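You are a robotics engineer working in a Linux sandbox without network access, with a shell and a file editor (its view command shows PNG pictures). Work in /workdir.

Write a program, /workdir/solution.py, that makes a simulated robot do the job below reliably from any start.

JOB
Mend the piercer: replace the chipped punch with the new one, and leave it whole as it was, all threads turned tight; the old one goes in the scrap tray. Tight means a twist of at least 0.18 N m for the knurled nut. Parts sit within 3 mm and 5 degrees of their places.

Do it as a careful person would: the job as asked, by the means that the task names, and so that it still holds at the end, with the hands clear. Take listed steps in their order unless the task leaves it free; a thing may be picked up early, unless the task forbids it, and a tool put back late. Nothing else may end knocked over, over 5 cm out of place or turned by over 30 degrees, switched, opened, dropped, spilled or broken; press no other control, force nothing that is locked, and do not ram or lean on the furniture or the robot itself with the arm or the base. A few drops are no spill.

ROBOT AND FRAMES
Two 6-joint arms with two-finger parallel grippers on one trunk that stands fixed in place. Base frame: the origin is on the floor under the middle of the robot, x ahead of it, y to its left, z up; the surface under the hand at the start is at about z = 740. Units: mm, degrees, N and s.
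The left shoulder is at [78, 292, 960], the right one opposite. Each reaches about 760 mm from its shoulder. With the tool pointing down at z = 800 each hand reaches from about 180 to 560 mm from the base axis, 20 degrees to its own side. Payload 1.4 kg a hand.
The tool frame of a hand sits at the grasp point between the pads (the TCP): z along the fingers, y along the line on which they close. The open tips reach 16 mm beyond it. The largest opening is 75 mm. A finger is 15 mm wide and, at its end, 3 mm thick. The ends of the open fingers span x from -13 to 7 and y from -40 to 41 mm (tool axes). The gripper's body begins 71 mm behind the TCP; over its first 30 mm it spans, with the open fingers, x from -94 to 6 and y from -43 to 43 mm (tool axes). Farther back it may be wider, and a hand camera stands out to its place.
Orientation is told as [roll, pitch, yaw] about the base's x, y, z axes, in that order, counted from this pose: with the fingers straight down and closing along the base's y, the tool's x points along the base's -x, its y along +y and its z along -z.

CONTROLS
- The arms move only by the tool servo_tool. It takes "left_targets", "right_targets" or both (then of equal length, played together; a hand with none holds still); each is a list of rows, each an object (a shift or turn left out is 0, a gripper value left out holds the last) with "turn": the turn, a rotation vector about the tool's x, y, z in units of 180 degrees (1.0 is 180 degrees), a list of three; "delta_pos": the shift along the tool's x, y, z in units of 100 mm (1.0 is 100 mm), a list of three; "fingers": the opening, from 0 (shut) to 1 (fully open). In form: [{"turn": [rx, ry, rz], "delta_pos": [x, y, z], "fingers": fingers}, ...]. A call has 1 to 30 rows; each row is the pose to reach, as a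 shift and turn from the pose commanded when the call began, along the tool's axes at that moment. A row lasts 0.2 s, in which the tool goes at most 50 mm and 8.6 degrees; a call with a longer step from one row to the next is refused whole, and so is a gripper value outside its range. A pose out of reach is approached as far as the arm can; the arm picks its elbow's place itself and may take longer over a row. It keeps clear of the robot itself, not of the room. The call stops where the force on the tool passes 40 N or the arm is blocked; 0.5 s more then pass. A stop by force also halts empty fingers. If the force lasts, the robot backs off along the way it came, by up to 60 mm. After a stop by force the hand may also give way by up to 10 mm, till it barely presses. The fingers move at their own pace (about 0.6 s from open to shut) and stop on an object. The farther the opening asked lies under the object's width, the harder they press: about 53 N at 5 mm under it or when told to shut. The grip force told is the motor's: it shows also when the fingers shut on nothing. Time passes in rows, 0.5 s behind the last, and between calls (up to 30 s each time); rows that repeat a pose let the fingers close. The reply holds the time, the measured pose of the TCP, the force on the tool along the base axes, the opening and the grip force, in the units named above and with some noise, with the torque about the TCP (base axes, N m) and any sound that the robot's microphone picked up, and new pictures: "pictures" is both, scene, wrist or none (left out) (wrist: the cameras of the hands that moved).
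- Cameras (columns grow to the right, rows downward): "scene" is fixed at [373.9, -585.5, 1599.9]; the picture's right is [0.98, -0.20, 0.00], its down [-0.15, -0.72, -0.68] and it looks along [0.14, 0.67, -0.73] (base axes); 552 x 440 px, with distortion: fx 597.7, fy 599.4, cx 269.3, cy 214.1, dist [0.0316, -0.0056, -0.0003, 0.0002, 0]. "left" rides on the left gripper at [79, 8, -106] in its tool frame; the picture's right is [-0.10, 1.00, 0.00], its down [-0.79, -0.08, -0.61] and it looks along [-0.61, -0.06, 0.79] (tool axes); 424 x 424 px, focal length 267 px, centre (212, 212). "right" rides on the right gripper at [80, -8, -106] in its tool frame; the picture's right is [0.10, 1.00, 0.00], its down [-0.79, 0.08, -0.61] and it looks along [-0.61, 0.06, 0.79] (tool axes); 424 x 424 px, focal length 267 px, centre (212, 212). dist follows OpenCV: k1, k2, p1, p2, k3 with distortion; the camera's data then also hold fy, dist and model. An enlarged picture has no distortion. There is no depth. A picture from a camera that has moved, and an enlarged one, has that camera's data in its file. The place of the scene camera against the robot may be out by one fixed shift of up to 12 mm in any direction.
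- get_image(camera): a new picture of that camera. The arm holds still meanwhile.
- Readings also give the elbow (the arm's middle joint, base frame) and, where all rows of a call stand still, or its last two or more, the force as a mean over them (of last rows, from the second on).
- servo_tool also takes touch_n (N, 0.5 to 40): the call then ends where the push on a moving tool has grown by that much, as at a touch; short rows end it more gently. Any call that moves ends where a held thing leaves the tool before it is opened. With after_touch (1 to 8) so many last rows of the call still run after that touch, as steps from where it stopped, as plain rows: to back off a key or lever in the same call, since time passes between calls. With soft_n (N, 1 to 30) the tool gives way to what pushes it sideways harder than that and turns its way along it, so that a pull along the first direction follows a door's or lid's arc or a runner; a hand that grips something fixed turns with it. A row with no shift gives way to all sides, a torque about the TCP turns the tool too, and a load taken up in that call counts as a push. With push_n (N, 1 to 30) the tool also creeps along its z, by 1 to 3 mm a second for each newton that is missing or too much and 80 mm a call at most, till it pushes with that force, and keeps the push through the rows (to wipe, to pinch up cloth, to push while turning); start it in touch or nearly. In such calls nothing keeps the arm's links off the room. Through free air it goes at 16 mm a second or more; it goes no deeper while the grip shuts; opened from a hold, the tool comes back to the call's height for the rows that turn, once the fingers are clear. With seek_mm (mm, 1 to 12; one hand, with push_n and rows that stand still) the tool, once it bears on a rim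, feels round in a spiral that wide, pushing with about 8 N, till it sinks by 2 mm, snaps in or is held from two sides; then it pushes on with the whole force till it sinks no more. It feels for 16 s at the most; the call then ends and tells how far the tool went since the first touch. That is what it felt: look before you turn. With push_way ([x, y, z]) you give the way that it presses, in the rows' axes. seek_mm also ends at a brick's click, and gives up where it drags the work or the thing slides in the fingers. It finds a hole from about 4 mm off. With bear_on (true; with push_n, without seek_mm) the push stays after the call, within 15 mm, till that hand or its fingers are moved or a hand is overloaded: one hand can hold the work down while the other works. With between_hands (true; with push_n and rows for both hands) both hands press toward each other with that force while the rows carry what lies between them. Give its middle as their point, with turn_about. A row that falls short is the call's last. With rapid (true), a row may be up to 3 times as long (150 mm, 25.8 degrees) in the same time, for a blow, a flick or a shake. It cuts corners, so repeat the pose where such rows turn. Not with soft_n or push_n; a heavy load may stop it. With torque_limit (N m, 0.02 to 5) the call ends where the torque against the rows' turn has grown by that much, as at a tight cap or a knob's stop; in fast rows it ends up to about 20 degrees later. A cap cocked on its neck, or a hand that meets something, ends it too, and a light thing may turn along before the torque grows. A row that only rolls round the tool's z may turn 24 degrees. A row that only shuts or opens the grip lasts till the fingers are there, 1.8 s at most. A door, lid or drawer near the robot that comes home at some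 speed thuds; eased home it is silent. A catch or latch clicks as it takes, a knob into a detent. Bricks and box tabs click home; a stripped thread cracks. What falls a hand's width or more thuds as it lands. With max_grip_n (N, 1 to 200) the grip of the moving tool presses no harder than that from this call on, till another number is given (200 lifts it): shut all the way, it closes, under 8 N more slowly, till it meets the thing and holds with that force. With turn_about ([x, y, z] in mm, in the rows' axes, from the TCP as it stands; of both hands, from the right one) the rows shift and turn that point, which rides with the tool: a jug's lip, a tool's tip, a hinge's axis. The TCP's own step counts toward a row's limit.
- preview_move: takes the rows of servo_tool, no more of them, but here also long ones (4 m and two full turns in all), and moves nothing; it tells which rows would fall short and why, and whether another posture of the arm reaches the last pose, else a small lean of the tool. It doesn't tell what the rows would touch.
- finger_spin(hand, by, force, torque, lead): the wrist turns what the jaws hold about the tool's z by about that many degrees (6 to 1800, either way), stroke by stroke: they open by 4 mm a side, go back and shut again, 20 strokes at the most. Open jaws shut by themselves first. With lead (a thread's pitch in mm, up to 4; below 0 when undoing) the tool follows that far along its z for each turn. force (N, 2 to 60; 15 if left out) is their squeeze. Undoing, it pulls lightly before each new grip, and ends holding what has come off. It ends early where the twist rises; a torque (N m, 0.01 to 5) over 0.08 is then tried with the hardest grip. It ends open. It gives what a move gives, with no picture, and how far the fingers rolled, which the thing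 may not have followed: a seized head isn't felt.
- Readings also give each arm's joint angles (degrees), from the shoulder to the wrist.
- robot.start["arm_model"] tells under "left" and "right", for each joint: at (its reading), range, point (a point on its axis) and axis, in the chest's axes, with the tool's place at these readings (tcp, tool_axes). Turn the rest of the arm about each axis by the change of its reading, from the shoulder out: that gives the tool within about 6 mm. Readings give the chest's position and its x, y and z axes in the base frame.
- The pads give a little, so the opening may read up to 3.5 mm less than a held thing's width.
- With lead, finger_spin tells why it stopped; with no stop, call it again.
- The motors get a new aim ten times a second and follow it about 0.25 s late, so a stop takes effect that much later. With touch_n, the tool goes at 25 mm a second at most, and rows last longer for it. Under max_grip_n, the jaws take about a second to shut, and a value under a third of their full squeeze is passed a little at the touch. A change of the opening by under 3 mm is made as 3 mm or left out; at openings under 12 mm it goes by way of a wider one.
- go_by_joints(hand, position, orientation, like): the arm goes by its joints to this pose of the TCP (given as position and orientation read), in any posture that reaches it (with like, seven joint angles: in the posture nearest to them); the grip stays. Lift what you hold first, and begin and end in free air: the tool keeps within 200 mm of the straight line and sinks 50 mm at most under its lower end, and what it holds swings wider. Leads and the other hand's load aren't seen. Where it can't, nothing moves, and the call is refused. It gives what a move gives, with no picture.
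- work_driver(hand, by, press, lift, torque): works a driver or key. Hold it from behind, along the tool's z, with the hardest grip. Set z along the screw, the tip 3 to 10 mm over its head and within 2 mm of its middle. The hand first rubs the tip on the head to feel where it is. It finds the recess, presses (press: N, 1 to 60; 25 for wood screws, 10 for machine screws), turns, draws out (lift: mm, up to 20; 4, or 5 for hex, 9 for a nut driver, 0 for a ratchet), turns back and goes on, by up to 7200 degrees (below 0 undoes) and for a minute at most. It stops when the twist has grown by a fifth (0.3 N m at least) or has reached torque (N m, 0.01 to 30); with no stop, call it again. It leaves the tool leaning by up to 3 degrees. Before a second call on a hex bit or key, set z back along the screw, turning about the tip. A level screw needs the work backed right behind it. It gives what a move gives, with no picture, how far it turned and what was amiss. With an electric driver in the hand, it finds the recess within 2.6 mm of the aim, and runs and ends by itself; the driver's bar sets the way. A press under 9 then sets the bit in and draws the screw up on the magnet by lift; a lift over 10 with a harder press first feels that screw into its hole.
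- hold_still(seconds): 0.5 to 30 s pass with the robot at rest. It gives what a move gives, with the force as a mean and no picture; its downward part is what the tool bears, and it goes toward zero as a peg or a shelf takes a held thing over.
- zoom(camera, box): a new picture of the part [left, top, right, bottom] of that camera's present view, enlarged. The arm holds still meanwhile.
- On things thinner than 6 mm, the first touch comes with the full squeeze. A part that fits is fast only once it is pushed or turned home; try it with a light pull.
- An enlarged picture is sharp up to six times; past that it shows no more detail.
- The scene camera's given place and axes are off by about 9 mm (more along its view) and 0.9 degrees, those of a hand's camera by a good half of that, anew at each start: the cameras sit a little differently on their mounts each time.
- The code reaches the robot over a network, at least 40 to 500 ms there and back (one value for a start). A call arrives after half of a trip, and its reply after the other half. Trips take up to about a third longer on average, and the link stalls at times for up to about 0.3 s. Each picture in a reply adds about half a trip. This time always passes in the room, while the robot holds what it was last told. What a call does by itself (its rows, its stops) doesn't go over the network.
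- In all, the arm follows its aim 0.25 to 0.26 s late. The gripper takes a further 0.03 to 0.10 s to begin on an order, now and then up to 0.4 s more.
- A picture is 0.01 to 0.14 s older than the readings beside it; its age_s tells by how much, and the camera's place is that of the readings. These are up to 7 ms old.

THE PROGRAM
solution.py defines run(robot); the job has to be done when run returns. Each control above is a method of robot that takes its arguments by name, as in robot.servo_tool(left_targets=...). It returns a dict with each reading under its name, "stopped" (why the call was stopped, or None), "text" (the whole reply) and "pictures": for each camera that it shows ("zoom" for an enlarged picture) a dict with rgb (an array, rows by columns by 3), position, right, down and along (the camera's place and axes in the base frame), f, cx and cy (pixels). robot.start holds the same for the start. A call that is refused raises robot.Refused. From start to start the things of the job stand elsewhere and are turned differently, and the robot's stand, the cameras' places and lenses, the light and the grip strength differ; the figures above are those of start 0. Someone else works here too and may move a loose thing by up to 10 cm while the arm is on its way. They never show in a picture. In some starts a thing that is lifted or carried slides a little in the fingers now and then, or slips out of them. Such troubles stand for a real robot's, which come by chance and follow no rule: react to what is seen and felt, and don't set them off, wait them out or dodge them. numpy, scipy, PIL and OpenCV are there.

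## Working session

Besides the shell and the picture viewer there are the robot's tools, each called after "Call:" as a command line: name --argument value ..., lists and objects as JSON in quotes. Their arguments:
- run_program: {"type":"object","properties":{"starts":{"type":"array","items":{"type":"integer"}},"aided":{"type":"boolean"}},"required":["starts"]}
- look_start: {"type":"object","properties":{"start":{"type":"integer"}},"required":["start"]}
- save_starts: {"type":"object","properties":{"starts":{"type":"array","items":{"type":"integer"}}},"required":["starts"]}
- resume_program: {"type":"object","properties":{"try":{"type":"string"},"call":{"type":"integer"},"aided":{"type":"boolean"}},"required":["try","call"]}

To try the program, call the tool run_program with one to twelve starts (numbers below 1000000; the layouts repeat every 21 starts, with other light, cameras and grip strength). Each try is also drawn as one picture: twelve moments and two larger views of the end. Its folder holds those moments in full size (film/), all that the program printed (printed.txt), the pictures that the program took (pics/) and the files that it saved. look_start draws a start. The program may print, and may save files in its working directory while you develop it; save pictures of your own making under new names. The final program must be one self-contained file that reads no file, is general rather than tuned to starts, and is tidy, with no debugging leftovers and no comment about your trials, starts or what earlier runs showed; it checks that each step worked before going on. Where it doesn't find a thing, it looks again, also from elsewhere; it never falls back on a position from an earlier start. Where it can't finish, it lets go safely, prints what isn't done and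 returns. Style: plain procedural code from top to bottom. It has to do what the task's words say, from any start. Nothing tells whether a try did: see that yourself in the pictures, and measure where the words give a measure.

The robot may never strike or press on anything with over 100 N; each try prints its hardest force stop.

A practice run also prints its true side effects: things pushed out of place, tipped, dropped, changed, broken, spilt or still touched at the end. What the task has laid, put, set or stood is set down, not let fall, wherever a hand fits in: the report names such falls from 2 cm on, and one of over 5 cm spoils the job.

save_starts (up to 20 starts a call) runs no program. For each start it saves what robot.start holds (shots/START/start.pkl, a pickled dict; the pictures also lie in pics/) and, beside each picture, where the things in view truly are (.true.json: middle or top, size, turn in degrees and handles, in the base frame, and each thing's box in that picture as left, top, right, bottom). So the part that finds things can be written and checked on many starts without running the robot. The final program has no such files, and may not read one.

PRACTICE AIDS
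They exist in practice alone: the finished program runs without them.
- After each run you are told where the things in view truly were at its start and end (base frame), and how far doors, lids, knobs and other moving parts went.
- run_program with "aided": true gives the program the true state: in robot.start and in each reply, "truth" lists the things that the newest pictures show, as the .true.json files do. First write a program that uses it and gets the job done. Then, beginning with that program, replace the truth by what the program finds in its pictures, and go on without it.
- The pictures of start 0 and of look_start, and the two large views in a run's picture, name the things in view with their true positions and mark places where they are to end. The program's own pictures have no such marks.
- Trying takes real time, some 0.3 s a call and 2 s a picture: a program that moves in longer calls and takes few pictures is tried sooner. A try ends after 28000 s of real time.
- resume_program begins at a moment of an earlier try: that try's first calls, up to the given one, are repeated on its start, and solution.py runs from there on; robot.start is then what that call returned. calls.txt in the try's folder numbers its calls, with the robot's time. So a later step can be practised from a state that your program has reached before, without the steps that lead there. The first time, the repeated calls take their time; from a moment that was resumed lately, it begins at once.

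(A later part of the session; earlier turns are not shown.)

```bash
cd /workdir; cp solution.py dev/solution_026.py; rm -rf src_026; cp -r src src_026
for s in 41 43 44 46 48 50 51 56 57 58 59; do echo "== $s: $(grep -h 'MISSED\|STOPPED\|TEXT\|rake' runs/026_start$s/log.txt | sed 's/ t[0-9]* w[0-9]*//' | cut -c1-90 | tr '\n' '|')"; done; grep -n "plan new" -m1 runs/026_start54/log.txt; awk '/plan new/{f=1} f' runs/026_start54/log.txt | sed 's/ t[0-9]* w[0-9]*//' | cut -c1-150 | head -70
```

```text
== 41: 
== 43: [521] STOPPED servo_tool stopped in row 17 (left hand): the held thing left the tool; the |
== 44: 
== 46: [393] MISSED the plate is not where it was|[399] rake plate left [-38.97 -22.5    0.  ] ease 1.00|[415] MISSED the plate has been raked free|
== 48: [276] MISSED the left nut is not where it was|[325] MISSED the left nut is not where it was|[336] MISSED the left nut is not where it was|
== 50: 
== 51: 
== 56: [743] STOPPED servo_tool stopped in row 24 (right hand): the held thing left the tool; the|[750] STOPPED servo_tool stopped in row 14 (right hand): the held thing left the tool; the|
== 57: [157] MISSED the right nut is not where it was|
== 58: [436] STOPPED servo_tool stopped in row 8 (left hand): the held thing left the tool; the c|[436] MISSED the left nut has slipped|[449] MISSED the left nut is not where it was|
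== 59: 
28:[368 t755 w1080] plan new punch on_the_holder [0.43] right lean 0 tilt 40 yaw 15
[368] plan new punch on_the_holder [0.43] right lean 0 tilt 40 yaw 15
[392] stroke new punch 4 lag [ 6.63  3.24 12.9 ] off [ 8.8   0.56 18.23] F [0.3, -0.8, 3.1]
[397] stroke new punch 4 lag [ 3.21  1.99 13.31] off [ 3.12  1.67 17.93] F [-1.5, -2.9, 3.7]
[402] stroke new punch 4 lag [ 4.66  4.15 14.24] off [ 4.45  4.3  18.19] F [1.5, -1.2, 6.1]
[407] stroke new punch 4 lag [ 1.48  0.61 12.64] off [ 1.66  0.88 16.9 ] F [-0.7, -1.2, 5.2]
[412] stroke new punch 4 lag [ 1.42  2.8  12.55] off [ 1.57  2.67 16.51] F [-1.6, -1.4, 4.9]
[417] stroke new punch 4 lag [ 1.7   2.72 12.34] off [ 1.66  2.95 16.62] F [-1.4, -2.4, 7.1]
[422] stroke new punch 4 lag [1.73 4.73 6.52] off [ 1.02  5.63 10.46] F [-0.2, -1.3, 5.8]
[427] stroke new punch 4 lag [-0.79 -0.36  5.64] off [-0.09 -1.22  9.93] F [-1.9, -2.2, 5.4]
[432] stroke new punch 4 lag [0.3  0.13 5.71] off [0.38 0.24 9.87] F [-0.6, -2.7, 7.5]
[437] stroke new punch 4 lag [0.62 0.01 5.51] off [0.53 0.32 9.78] F [-2.8, -3.6, 7.2]
[442] stroke new punch 4 lag [0.91 1.07 5.38] off [0.79 0.89 9.72] F [-2.5, -3.8, 8.0]
[447] stroke new punch 4 lag [1.24 1.06 5.5 ] off [1.04 1.26 9.73] F [-4.7, -4.8, 8.8]
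[452] stroke new punch 4 lag [1.49 2.05 5.89] off [1.41 1.87 9.7 ] F [-1.5, -3.8, 10.0]
[457] stroke new punch 4 lag [1.25 2.14 5.64] off [1.35 2.1  9.75] F [-2.9, -5.3, 10.7]
[462] stroke new punch 4 lag [1.45 2.39 5.6 ] off [1.45 2.56 9.71] F [-2.2, -4.6, 10.5]
[467] stroke new punch 4 lag [1.51 2.95 5.53] off [1.52 2.82 9.79] F [-3.8, -5.3, 12.3]
[472] stroke new punch 4 lag [1.54 3.3  5.73] off [1.57 3.45 9.91] F [-4.6, -6.5, 12.9]
[477] stroke new punch 4 lag [1.87 3.56 5.8 ] off [1.8  3.62 9.86] F [-2.9, -5.5, 12.8]
[488] stroke new punch 4 lag [ 2.59  3.36 10.67] off [ 2.49  3.51 15.62] F [-0.3, -0.2, 4.2]
[493] stroke new punch 4 lag [ 2.1   1.73 11.49] off [ 4.08 -1.14 14.58] F [-2.9, -3.2, 3.8]
[498] stroke new punch 4 lag [3.43 3.35 6.02] off [ 3.53  3.5  10.11] F [-0.6, -0.8, 3.9]
[503] stroke new punch 4 lag [3.02 3.53 5.9 ] off [ 3.33  3.26 10.02] F [0.4, -0.6, 4.5]
[508] stroke new punch 4 lag [2.33 1.32 4.93] off [2.54 1.29 8.99] F [-1.6, -2.4, 3.8]
[513] stroke new punch -12 lag [ 3.33  2.35 20.25] off [3.13 2.52 8.94] F [-1.0, -2.2, 7.9]
[518] stroke new punch 4 lag [2.72 1.   5.74] off [2.43 0.73 8.43] F [-0.1, -0.9, 5.3]
[523] stroke new punch -12 lag [ 1.95  0.42 19.1 ] off [ 3.05  0.41 12.66] F [-1.5, -2.7, 10.5]
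[528] stroke new punch 4 lag [ 3.36  2.49 10.01] off [ 3.37  2.09 13.71] F [-1.8, -2.7, 5.8]
[533] stroke new punch 4 lag [ 1.81 -0.51  8.15] off [ 2.21 -1.7  12.49] F [-2.5, -4.2, 6.5]
[538] stroke new punch 4 lag [ 2.11 -0.62  8.31] off [ 2.22 -4.93 15.84] F [-0.8, -2.2, 8.5]
[543] stroke new punch 4 lag [ 2.82 -2.32 11.54] off [ 2.   -9.49 18.22] F [-1.9, -3.6, 9.0]
[548] stroke new punch 4 lag [ 1.76 -7.19 14.37] off [ 2.27 -8.57 18.69] F [-2.2, -5.6, 12.3]
[553] stroke new punch 4 lag [ 2.03 -6.56 14.73] off [ 2.41 -8.2  18.86] F [-1.5, -4.9, 12.8]
[558] stroke new punch 4 lag [ 2.3  -6.31 14.7 ] off [ 2.83 -7.33 18.85] F [-0.9, -5.5, 13.5]
[563] stroke new punch 4 lag [ 3.36 -4.12 14.8 ] off [ 3.55 -4.91 18.75] F [-0.2, -5.3, 13.0]
[568] stroke new punch 4 lag [ 4.53  0.01 14.23] off [ 4.38 -1.05 18.21] F [-0.7, -5.6, 12.4]
[569] STOPPED servo_tool stopped in row 15 (right hand): the held thing left the tool; the commanded pose is now the measured one
[569] MISSED the new punch has slipped
[575] on seat? new punch 0.15 [-1.46 -1.33  9.91]
[577] search new punch 0.04 from [-25.53 140.13  12.  ] at [ -6.76 134.87  -4.94] lean 89
[579] search new punch 0.08 from [ 14.03 140.82  12.  ] at [ 38.87 144.02  -2.15] lean 95
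[581] search new punch 0.04 from [-12.73 -32.49  32.  ] at [  4.52 -18.56  18.94] lean 98
[583] search new punch 0.0 from [-10.42 134.29  12.  ] at [-35.5  152.61  -2.37] lean 103
[585] search new punch 0.17 from [ 2.49  8.17 11.1 ] at [ 1.57 28.49 11.74] lean 147
[588] on seat? new punch 0.11 [-0.85 -0.83 12.1 ]
[590] search new punch 0.03 from [ 10.65 139.52  12.  ] at [ 35.12 142.94  -3.15] lean 91
[592] search new punch 0.05 from [ 26.02 134.51  12.  ] at [-16.68 141.69   6.41] lean 131
[594] search new punch 0.06 from [ 48.64 140.09  12.  ] at [ 72.61 144.53  -3.74] lean 85
[596] search new punch 0.21 from [ -0.56 -79.08  32.  ] at [  6.49 -47.57  28.32] lean 108
[598] search new punch 0.0 from [ 2.21  8.64 11.1 ] at [ 3.7   5.4  14.36] lean 93
[601] on seat? new punch 0.14 [-0.83 -0.46  9.81]
[603] search new punch 0.09 from [ 31.11 -52.34  32.  ] at [ 22.64 -24.93  22.54] lean 101
[605] search new punch 0.23 from [  0.95 -84.03  32.  ] at [  0.64 -36.29  39.75] lean 5
[607] search new punch 0.04 from [ 48.97 -81.27  12.  ] at [ 31.08 -50.77  15.59] lean 58
[609] search new punch 0.0 from [ 38.37 -24.19  12.  ] at [32.27 -5.88  4.27] lean 91
[611] search new punch 0.03 from [ 1.31  7.76 11.1 ] at [ 7.98 19.49 16.19] lean 97
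[614] on seat? new punch 0.09 [ 0.16 -0.05 13.03]
[616] search new punch 0.17 from [-30.79 -62.03  32.  ] at [-25.78 -18.8   54.63] lean 49
[618] search new punch 0.03 from [-33.21 -15.01  32.  ] at [-29.09   4.54  27.18] lean 86
[620] search new punch 0.0 from [-32.35 141.7   12.  ] at [-12.72 135.84   0.07] lean 89
[622] search new punch 0.19 from [-32.12  22.31  32.  ] at [-30.52  46.55  45.35] lean 56
[624] search new punch 0.06 from [ 2.99  8.19 11.1 ] at [15.82 -0.5  22.73] lean 89
[627] on seat? new punch 0.07 [-0.31 -1.66 11.43]
[629] search new punch 0.13 from [-1.38 28.48 32.  ] at [-17.63  41.17  45.4 ] lean 44
[631] search new punch 0.0 from [-236.98 -177.63    0.  ] at [-237.67 -142.51  -27.93] lean 85
[633] search new punch 0.06 from [ -8.22 -82.89  32.  ] at [ -7.91 -39.53  15.43] lean 92
[635] search new punch 0.23 from [214.26 -27.88   0.  ] at [178.54  -8.85  35.22] lean 44
[637] search new punch 0.0 from [ 2.68  9.34 11.1 ] at [ 7.02 15.24 11.54] lean 93
[637] plan new punch laid_ready [-2.83 -0.59 -0.59] left lean 44 tilt 45 yaw 4
[640] MISSED the new punch is not where it was
```

```bash
cd /workdir && ls && wc -l src/*
```

```text
__pycache__
dev
mine
pics
runs
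shots
solution.py
src
src_022
src_026
start0
  116 src/10_head.py
   85 src/20_shapes.py
  188 src/30_sight.py
  231 src/40_arm.py
  238 src/50_look.py
  195 src/60_reach.py
  231 src/70_handle.py
  122 src/80_nuts.py
  157 src/90_run.py
 1563 total
```

```bash
cd /workdir && cat src/10_head* src/20_shapes* src/30_sight*
```

```text
"""Mends the piercer: nuts off, plate off, punch changed, plate on, nuts on and tight.

Lengths are in mm. Poses are 4 x 4 matrices. Unless a name says otherwise they are in the bench frame: its origin
lies on the board under the middle of the punch holder, y runs along the holder and z points up.
"""
import itertools

import cv2
import numpy as np
from scipy.spatial import ConvexHull, cKDTree
from scipy.spatial.transform import Rotation

HANDS = ('left', 'right')
FINGERS_DOWN = np.diag([-1.0, 1.0, -1.0])
UP = np.array([0.0, 0.0, 1.0])

WOOD, PAINT, STEEL, BRASS = (122, 88, 62), (195, 142, 22), (142, 139, 128), (160, 120, 38)
BLACK, RUST, RED, PINE = (42, 41, 40), (135, 66, 40), (170, 50, 38), (200, 150, 95)
SHADE = np.array([0.68, 0.62, 0.56])

FAINT_EDGE = 0.025          # the relative change of colour at which an edge counts half
ODD = 0.15                  # the same for a pixel that differs from the surface expected there
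SEEN, FOUND = 0.33, 0.46    # the share of its edges that shows a thing where it is expected, and where it might be
FAR = 5000.0                # the depth of what lies behind everything known
REACH = 660.0               # how far ahead of the robot a hand can take a thing
SPARE = 16.0                # how much wider than a thing the fingers open
MARGIN = 16.0               # how far a carried thing keeps from all else
LANE = -72.0                # the x at which things pass in front of the holder

now = {}


class Missed(Exception):
    """A thing is not where it was expected, or has slipped from the fingers."""


class Stuck(Exception):
    """The job cannot be finished."""


# ---------------------------------------------------------------- poses

def turn(vector):
    return cv2.Rodrigues(np.array(vector, float))[0]


def turn_vector(axes):
    return Rotation.from_matrix(axes).as_rotvec()


def frame(position=(0, 0, 0), axes=None):
    pose = np.eye(4)
    pose[:3, 3] = position
    if axes is not None:
        pose[:3, :3] = axes
    return pose


def upright(x, y, z=0.0, yaw=0.0):
    return frame((x, y, z), turn(UP * np.radians(yaw)))


def tipped(yaw, lean):
    """Axes whose z leans toward a yaw, while y stays level."""
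    return turn(UP * np.radians(yaw)) @ turn((0, np.radians(lean), 0))


def inverse(pose):
    return frame(-pose[:3, :3].T @ pose[:3, 3], pose[:3, :3].T)


def carry(pose, points):
    return np.asarray(points, float) @ pose[:3, :3].T + pose[:3, 3]


def nudge(pose, step):
    """Shifts and turns a pose along its own axes."""
    return pose @ frame(step[:3], turn(step[3:]))


def gap(pose, other):
    """The step that nudges pose to other."""
    between = inverse(pose) @ other
    return np.r_[between[:3, 3], turn_vector(between[:3, :3])]


def outer_gap(pose, other):
    """The shift and turn from pose to other, along the axes that both are told in."""
    return np.r_[other[:3, 3] - pose[:3, 3], turn_vector(other[:3, :3] @ pose[:3, :3].T)]


def raised(pose, height):
    return frame(UP * height) @ pose


def unit(vectors):
    return vectors / np.maximum(np.linalg.norm(vectors, axis=-1, keepdims=True), 1e-9)


def yaw_of(pose):
    return np.degrees(np.arctan2(-pose[0, 1], pose[1, 1]))


def lean_of(pose):
    return np.degrees(np.arccos(np.clip(pose[2, 2], -1, 1)))


def spread(*sizes):
    """A covariance from three sizes in mm and three in degrees."""
    return np.diag(np.r_[sizes[:3], np.radians(sizes[3:])] ** 2)


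def firm(*sizes):
    return np.linalg.inv(spread(*sizes))


# ---------------------------------------------------------------- shapes of the parts and of the hand

def line(start, end, step):
    """Points along a straight edge, each with the edge's direction."""
    start, end = np.array(start, float), np.array(end, float)
    count = max(1, int(np.linalg.norm(end - start) / step + 0.37))
    share = (np.arange(count)[:, None] + 0.5) / count
    return np.c_[start + share * (end - start), np.tile(unit(end - start), (count, 1))]


def ring(y, z, radius, step):
    count = max(10, int(2 * np.pi * radius / step + 0.37))
    angle = np.arange(count) * 2 * np.pi / count
    cos, sin = np.cos(angle), np.sin(angle)
    return np.c_[radius * cos, y + radius * sin, z + 0 * cos, -sin, cos, 0 * cos]


def hull(corners, colour, edges=(), holes=()):
    planes = np.unique(np.round(ConvexHull(corners).equations, 7), axis=0)
    return dict(planes=planes, colour=colour, holes=holes, edges=np.vstack([np.zeros((0, 6)), *edges]))


def slab(width, length, bottom, top, colour, corner=0.5, holes=(), at=(0, 0)):
    """A plate with cut corners and with round holes, given as (y, radius), on its middle line."""
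    x, y = width / 2, length / 2
    rim = [(x, corner - y), (x, y - corner), (x - corner, y), (corner - x, y)]
    rim = [np.add(at, np.multiply(side, spot)) for side in (1, -1) for spot in rim]
    edges = [line((*a, z), (*b, z), 4.0 if np.hypot(*(a - b)) > 85 else 2.0)
             for a, b in zip(rim, rim[1:] + rim[:1]) for z in (bottom, top) if np.hypot(*(a - b)) > 3]
    return hull([(*spot, z) for spot in rim for z in (bottom, top)], colour, edges, holes)


def lathe(profile, colour, rims, y=0.0, step=2.0):
    """A turned shape from (radius, z) pairs; rims picks the pairs that show as edges."""
    edges = [ring(y, profile[k][1], profile[k][0], step) for k in rims]
    return dict(profile=profile, colour=colour, y=y, step=step, edges=np.vstack([np.zeros((0, 6)), *edges]))


def tray_wall(yaw, out, half_length):
    bars = [carry(upright(0, 0, 0, yaw), [(out - inward, side * (half_length - inward), z) for side in (-1, 1)])
            for inward, z in ((0, 24), (2.9, 24), (1.7, 0), (4.6, 4))]
    return hull(np.vstack(bars), RED, [line(0.93 * a + 0.07 * b, 0.07 * a + 0.93 * b, 4.1) for a, b in bars])


def finger_tips(opening):
    solids = []
    for side in (-1, 1):
        corners = np.array([(6, 0, 16), (-6.7, 0, 16), (-41.4, 1.35, -25), (6, 1.35, -25),
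                            (6, 2.7, 16), (-6.7, 2.7, 16), (-41.4, 3.5, -25), (6, 10, -25)])
        corners[:, 1] = side * (corners[:, 1] + opening / 2)
        edges = [line(corners[0], corners[1], 1.0), line(corners[1], corners[2], 2.0), line(corners[0], corners[4], 0.45),
                 line(corners[4], (corners[4] + corners[7]) / 2, 1.0)]
        solids.append(hull(corners, BLACK, edges))
    return solids


def gripper(opening):
    """The gripper, a little oversize, for what it hides or may touch."""
    tip = [(6.5, -0.3, 17), (-7.5, -0.3, 17), (6.5, 3.5, 17), (-7.5, 3.5, 17), (6.5, 10, -15), (6.5, -0.3, -71), (-84, -0.3, -71)]
    root = [(6.5, 0, -3), (6.5, 7, -3), (-23, 0, -3), (6.5, 0, -71), (6.5, 48, -71), (-84, 0, -71), (-84, 48, -71)]
    solids = [hull([(x, side * (y + opening / 2), z) for x, y, z in part], BLACK) for side in (-1, 1) for part in (tip, root)]
    return solids + [hull([(x, y, z) for x in (-94, 9) for y in (-60, 60) for z in (-62, -100)], BLACK)]


HAND_CAMERA = slab(110, 50, -135, -98, BLACK, at=(55, 0))
HAND_CORNERS = [(-94, -45, -71), (-94, 45, -71), (105, -25, -100), (105, 25, -100)]

STUDS, POCKETS = (-84.0, 84.0), (-36.0, 0.0, 36.0)
POCKET_FLOOR, BLOCK_TOP, PLATE_TOP, THREAD_TOP, STUD_TOP, PUNCH_TOP, TRAY_TOP = 12.0, 20.0, 30.0, 37.5, 47.0, 68.0, 24.0

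BENCH = [slab(300, 560, -12, 0, WOOD, at=(-20, 0)), hull([(x, y, z) for x in (-900, 900) for y in (-900, 900) for z in (-40, -12)], PINE)]
HOLDER = ([slab(80.1, 210.2, 0, 11.1, PAINT), slab(71, 199.2, 11.1, BLOCK_TOP, STEEL, 2, [(y, 12.8) for y in POCKETS])]
          + [lathe([(12.8, 12), (12.8, BLOCK_TOP)], STEEL, [1], y) for y in POCKETS]
          + [lathe([(3.95, BLOCK_TOP), (3.95, 45), (2.5, STUD_TOP), (0, STUD_TOP)], STEEL, [0], y) for y in STUDS]
          + [lathe([(12, 12), (12, 19.5), (8.8, 19.5), (8.8, 49.6), (2, 55.2), (2, 67.8), (0, 67.8)], BLACK, [1, 3, 5], y) for y in (-36, 36)])
PLATE_HOLES = [(y, 9.7) for y in POCKETS] + [(y, 4.9) for y in STUDS]
PLATE = [slab(43.6, 196.2, 0, 10, STEEL, 3, PLATE_HOLES)] + [lathe([(radius, 0), (radius, 10)], STEEL, [1], y) for y, radius in PLATE_HOLES]
NUT = [lathe([(4.45, 0), (8.35, 0), (8.35, 4.8), (12.67, 4.8), (12.67, 15), (4.3, 15), (4.45, 0)], BRASS, range(6), step=1.2)]
NEW_PUNCH = [lathe([(0, 0), (12, 0), (12, 7.4), (8.85, 7.4), (8.85, 42), (7.9, 48), (7.8, 56), (0, 56)], STEEL, [1, 2, 6], step=1.5)]
OLD_PUNCH = [lathe([(0, 0), (12, 0), (12, 7.5), (8.75, 7.5), (8.75, 42), (7.8, 51), (0, 51)], RUST, [1, 2], step=1.5)]
TRAY = ([hull([(x, y, z) for x in (-46, 46) for y in (-61, 61) for z in (0, 4)], RED)]
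        + [tray_wall(yaw, *size) for yaw, size in ((0, (50.3, 65.3)), (90, (65.3, 50.3)), (180, (50.3, 65.3)), (270, (65.3, 50.3)))])
STAND = [slab(44, 44, 0, 12, PINE, holes=[(0, 13)]), slab(40, 40, 0, 4, PINE), lathe([(13, 4), (13, 12)], PINE, [1])]


# ---------------------------------------------------------------- fitting shapes to the edges in a picture

def outline(solids, eye):
    """All edge points of the solids, with the sides of the turned ones as the eye sees them."""
    found = [solid['edges'] for solid in solids]
    for solid in solids:
        profile = solid.get('profile', [])
        for (r0, z0), (r1, z1) in zip(profile, profile[1:]):
            if z1 - z0 < 2.5:
                continue
            x, y = eye[0], eye[1] - solid['y']
            grazing = (r0 + (r1 - r0) / (z1 - z0) * (eye[2] - z0)) / np.hypot(x, y)
            if abs(grazing) < 1:
                for angle in np.arctan2(y, x) + np.array([-1, 1]) * np.arccos(grazing):
                    cos, sin = np.cos(angle), np.sin(angle)
                    found.append(line((r0 * cos, solid['y'] + r0 * sin, z0), (r1 * cos, solid['y'] + r1 * sin, z1), solid['step']))
    return np.vstack(found)


def surface_hits(solid, eye, rays, up):
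    """For each surface of a solid: how far each ray goes to it, and how much it faces up there."""
    if 'planes' in solid:
        normals, offsets = solid['planes'][:, :3], solid['planes'][:, 3]
        slope = rays @ normals.T
        far = -(normals @ eye + offsets) / np.where(np.abs(slope) < 1e-9, 1e-9, slope)
        entry = np.where(slope <= -1e-9, far, -np.inf)
        depth = entry.max(1)
        hit = (depth > 0) & (depth < np.where(slope > -1e-9, far, np.inf).min(1))
        spot = eye + np.where(hit, depth, 0)[:, None] * rays
        for y, radius in solid['holes']:
            hit &= np.hypot(spot[:, 0], spot[:, 1] - y) > radius
        return [(np.where(hit, depth, np.inf), (normals @ up)[entry.argmax(1)])]
    eye, hits = eye - (0, solid['y'], 0), []
    for (r0, z0), (r1, z1) in zip(solid['profile'], solid['profile'][1:]):
        if z0 == z1:
            depth = (z0 - eye[2]) / (rays[:, 2] + 1e-12)
            radius = np.hypot(*(eye[:2] + depth[:, None] * rays[:, :2]).T)
            hits.append((np.where((depth > 0) & ((radius - r0) * (radius - r1) <= 0), depth, np.inf), -np.sign(rays[:, 2]) * up[2]))
            continue
        taper = (r1 - r0) / (z1 - z0)
        base, grow = r0 + taper * (eye[2] - z0), taper * rays[:, 2]
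        a = (rays[:, :2] ** 2).sum(1) - grow ** 2 + 1e-12
        b = rays[:, :2] @ eye[:2] - base * grow
        square = b * b - a * (eye[:2] @ eye[:2] - base * base)
        for sign in (-1, 1):
            depth = (sign * np.sqrt(np.abs(square)) - b) / a
            z = eye[2] + depth * rays[:, 2]
            hit = (square > 0) & (depth > 0) & ((z - z0) * (z - z1) <= 0)
            outward = (eye[:2] @ up[:2] + depth * (rays[:, :2] @ up[:2])) * 2 / (r0 + r1)
            hits.append((np.where(hit, depth, np.inf), sign * (taper * up[2] - outward) / np.hypot(1, taper)))
    return hits


def cast(picture, things, pixels):
    """What a picture should show at these pixels, among things given as (solids, pose in the camera): points and colours."""
    rays = np.c_[(pixels - (picture['cx'] - 0.5, picture['cy'] - 0.5)) / picture['f'], np.ones(len(pixels))]
    up = np.array([picture[axis][2] for axis in ('right', 'down', 'along')])
    nearest, colour = np.full(len(rays), FAR), np.tile(np.array(WOOD, float), (len(rays), 1))
    for solids, pose in things:
        eye, local = inverse(pose)[:3, 3], rays @ pose[:3, :3]
        for solid in solids:
            for depth, facing in surface_hits(solid, eye, local, up @ pose[:3, :3]):
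                nearer = depth < nearest
                if nearer.any():
                    nearest[nearer] = depth[nearer]
                    colour[nearer] = (SHADE + (1 - SHADE) * np.clip(facing[nearer, None], 0, 1)) * solid['colour']
    return rays * nearest[:, None], colour


def project(picture, points):
    return points[..., :2] / np.maximum(points[..., 2:], 1.0) * picture['f'] + (picture['cx'] - 0.5, picture['cy'] - 0.5)


def in_picture(picture, points, border=4):
    pixels, size = project(picture, points), np.array(picture['rgb'].shape[1::-1])
    return (points[..., 2] > 30) & (pixels > border).all(-1) & (pixels < size - 1 - border).all(-1)


def sample(image, pixels):
    flat = pixels.reshape(len(pixels), -1, 2).astype(np.float32)
    return cv2.remap(image, flat, None, cv2.INTER_LINEAR, borderMode=cv2.BORDER_REPLICATE).reshape(*pixels.shape[:-1], -1)


def smooth(picture, blur):
    return cv2.GaussianBlur(picture['rgb'].astype(np.float32), (0, 0), blur)


def relative(change, colour):
    """A change of colour as a share of that colour; brightness counts for less than hue, as it depends on the light."""
    change = change / (colour + 15)
    return change - 0.6 * change.mean(-1, keepdims=True)


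def visible_edges(picture, things, others):
    """The edge points of things that should show: their places in the camera, normals and changes of colour."""
    points, ahead = [], []
    for solids, pose in things:
        samples = outline(solids, inverse(pose)[:3, 3])
        points.append(carry(pose, samples[:, :3]))
        ahead.append(carry(pose, samples[:, :3] + 0.1 * samples[:, 3:]))
    points, ahead = np.vstack(points), np.vstack(ahead)
    inside = in_picture(picture, points)
    points, pixels = points[inside], project(picture, points[inside])
    along = unit(project(picture, ahead[inside]) - pixels)
    normal = np.c_[-along[:, 1], along[:, 0]]
    side = np.clip(0.4 * picture['f'] / points[:, 2:], 0.6, 3) * normal
    hits, colour = cast(picture, things + others, np.vstack([pixels - side, pixels, pixels + side]))
    depth, colour = np.split(hits[:, 2], 3), np.split(colour, 3)
    contrast = relative(colour[2] - colour[0], (colour[2] + colour[0]) / 2)
    shows = (depth[1] > points[:, 2] - 1.0) & (np.linalg.norm(contrast, axis=1) > 0.04)
    return points[shows], normal[shows], unit(contrast[shows])


def response(change, contrast):
    """How strong a change of colour is, counted only as far as it is the expected one."""
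    agree = np.maximum((change * contrast).sum(-1), 0)
    return agree * (agree / (np.linalg.norm(change, axis=-1) + 1e-6)) ** 2


def nearby_edges(image, pixels, normal, contrast, reach):
    """The three best edges along each normal: their offsets in pixels and their weights."""
    offsets = np.arange(-reach - 1, reach + 1.01, 0.5)
    across = pixels[:, None] + offsets[:, None] * normal[:, None]
    along = np.c_[normal[:, 1], -normal[:, 0]][:, None]
    profile = np.mean([sample(image, across + step * along) for step in (-1.2, 0, 1.2)], 0)
    change = relative(profile[:, 2:] - profile[:, :-2], profile.mean(1, keepdims=True))
    strength = response(change, contrast[:, None])
    before, middle, after = strength[:, :-2], strength[:, 1:-1], strength[:, 2:]
    peak = np.where((middle > before) & (middle >= after), middle, 0)
    place = offsets[2:-2] + np.where(peak > 0, 0.25 * (before - after) / np.minimum(before + after - 2 * middle, -1e-6), 0)
    best = np.argsort(-peak, axis=1)[:, :3]
    peak = np.take_along_axis(peak, best, 1)
    return np.take_along_axis(place, best, 1), peak ** 2 / (peak ** 2 + FAINT_EDGE ** 2)


def placed(group, pose):
    return [(solids, pose @ within) for solids, within in group]


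def likely_shifts(picture, group, pose, others, reach):
    """The pose, moved across the picture by up to reach mm to where its edges match best, each time with its score."""
    points, normal, contrast = visible_edges(picture, placed(group, pose), others)
    if len(points) < 10:
        return [(0.0, pose)]
    scale = picture['f'] / points[:, 2].mean()
    stride = max(1.5, reach * scale / 14)
    steps = np.arange(-reach * scale, reach * scale + 0.1, stride)
    grid = project(picture, points)[:, None, None] + np.stack(np.meshgrid(steps, steps), -1)
    image, side = smooth(picture, stride), stride * normal[:, None, None]
    before, after = sample(image, grid - side), sample(image, grid + side)
    strength = response(relative(after - before, (after + before) / 2), contrast[:, None, None])
    score = (strength / (strength + 2 * FAINT_EDGE)).mean(0).astype(np.float32)
    peaks = zip(*np.nonzero(score >= cv2.dilate(score, np.ones((3, 3)))))
    return [(score[row, column], frame((steps[column] / scale, steps[row] / scale, 0)) @ pose) for row, column in peaks]


def snap(picture, group, pose, others, prior, firmness, widths):
    """Draws a pose onto the picture's edges, within ever narrower widths in pixels."""
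    image = smooth(picture, 0.7)
    for width in widths:
        points, normal, contrast = visible_edges(picture, placed(group, pose), others)
        if len(points) < 12:
            return dict(pose=pose, score=0.0, count=0, information=np.zeros((6, 6)))
        offset, strength = nearby_edges(image, project(picture, points), normal, contrast, 2.5 * width + 1)
        by_shift = np.c_[normal, -(normal * points[:, :2]).sum(1) / points[:, 2]] * (picture['f'] / points[:, 2:]) @ pose[:3, :3]
        slope = np.c_[by_shift, np.cross(carry(inverse(pose), points), by_shift)]
        step = np.zeros(6)
        for _ in range(4):
            match = strength * np.exp(-0.5 * ((offset - (slope @ step)[:, None]) / width) ** 2)
            weight = match / (match.sum(1, keepdims=True) + 0.15) / (2 * width) ** 2
            information = slope.T @ (slope * weight.sum(1)[:, None])
            step = np.linalg.solve(information + firmness, slope.T @ (weight * offset).sum(1) - firmness @ gap(prior, pose))
        pose = nudge(pose, step)
    return dict(pose=pose, score=match.max(1).mean(), count=len(points), information=information)


def fit(picture, group, guesses, others, firmness, reach=0.0, tries=2):
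    """Fits a rigid group, given as (solids, pose within the group), near one of some guesses of its pose in the camera.

    The score tells what share of its edges was found.
    """
    starts = [(score, start, guess) for guess in guesses
              for score, start in (likely_shifts(picture, group, guess, others, reach) if reach else [(0, guess)])]
    fits = [(snap(picture, group, start, others, guess, firmness, (6, 4, 2.5, 1.5, 1.0)), guess)
            for _, start, guess in sorted(starts, key=lambda start: -start[0])[:tries]]
    best, guess = max(fits, key=lambda tried: (tried[0]['score'] - 0.35) * (tried[0]['count'] + 1))
    return snap(picture, group, best['pose'], others, guess, firmness, (1.0, 1.0))
```

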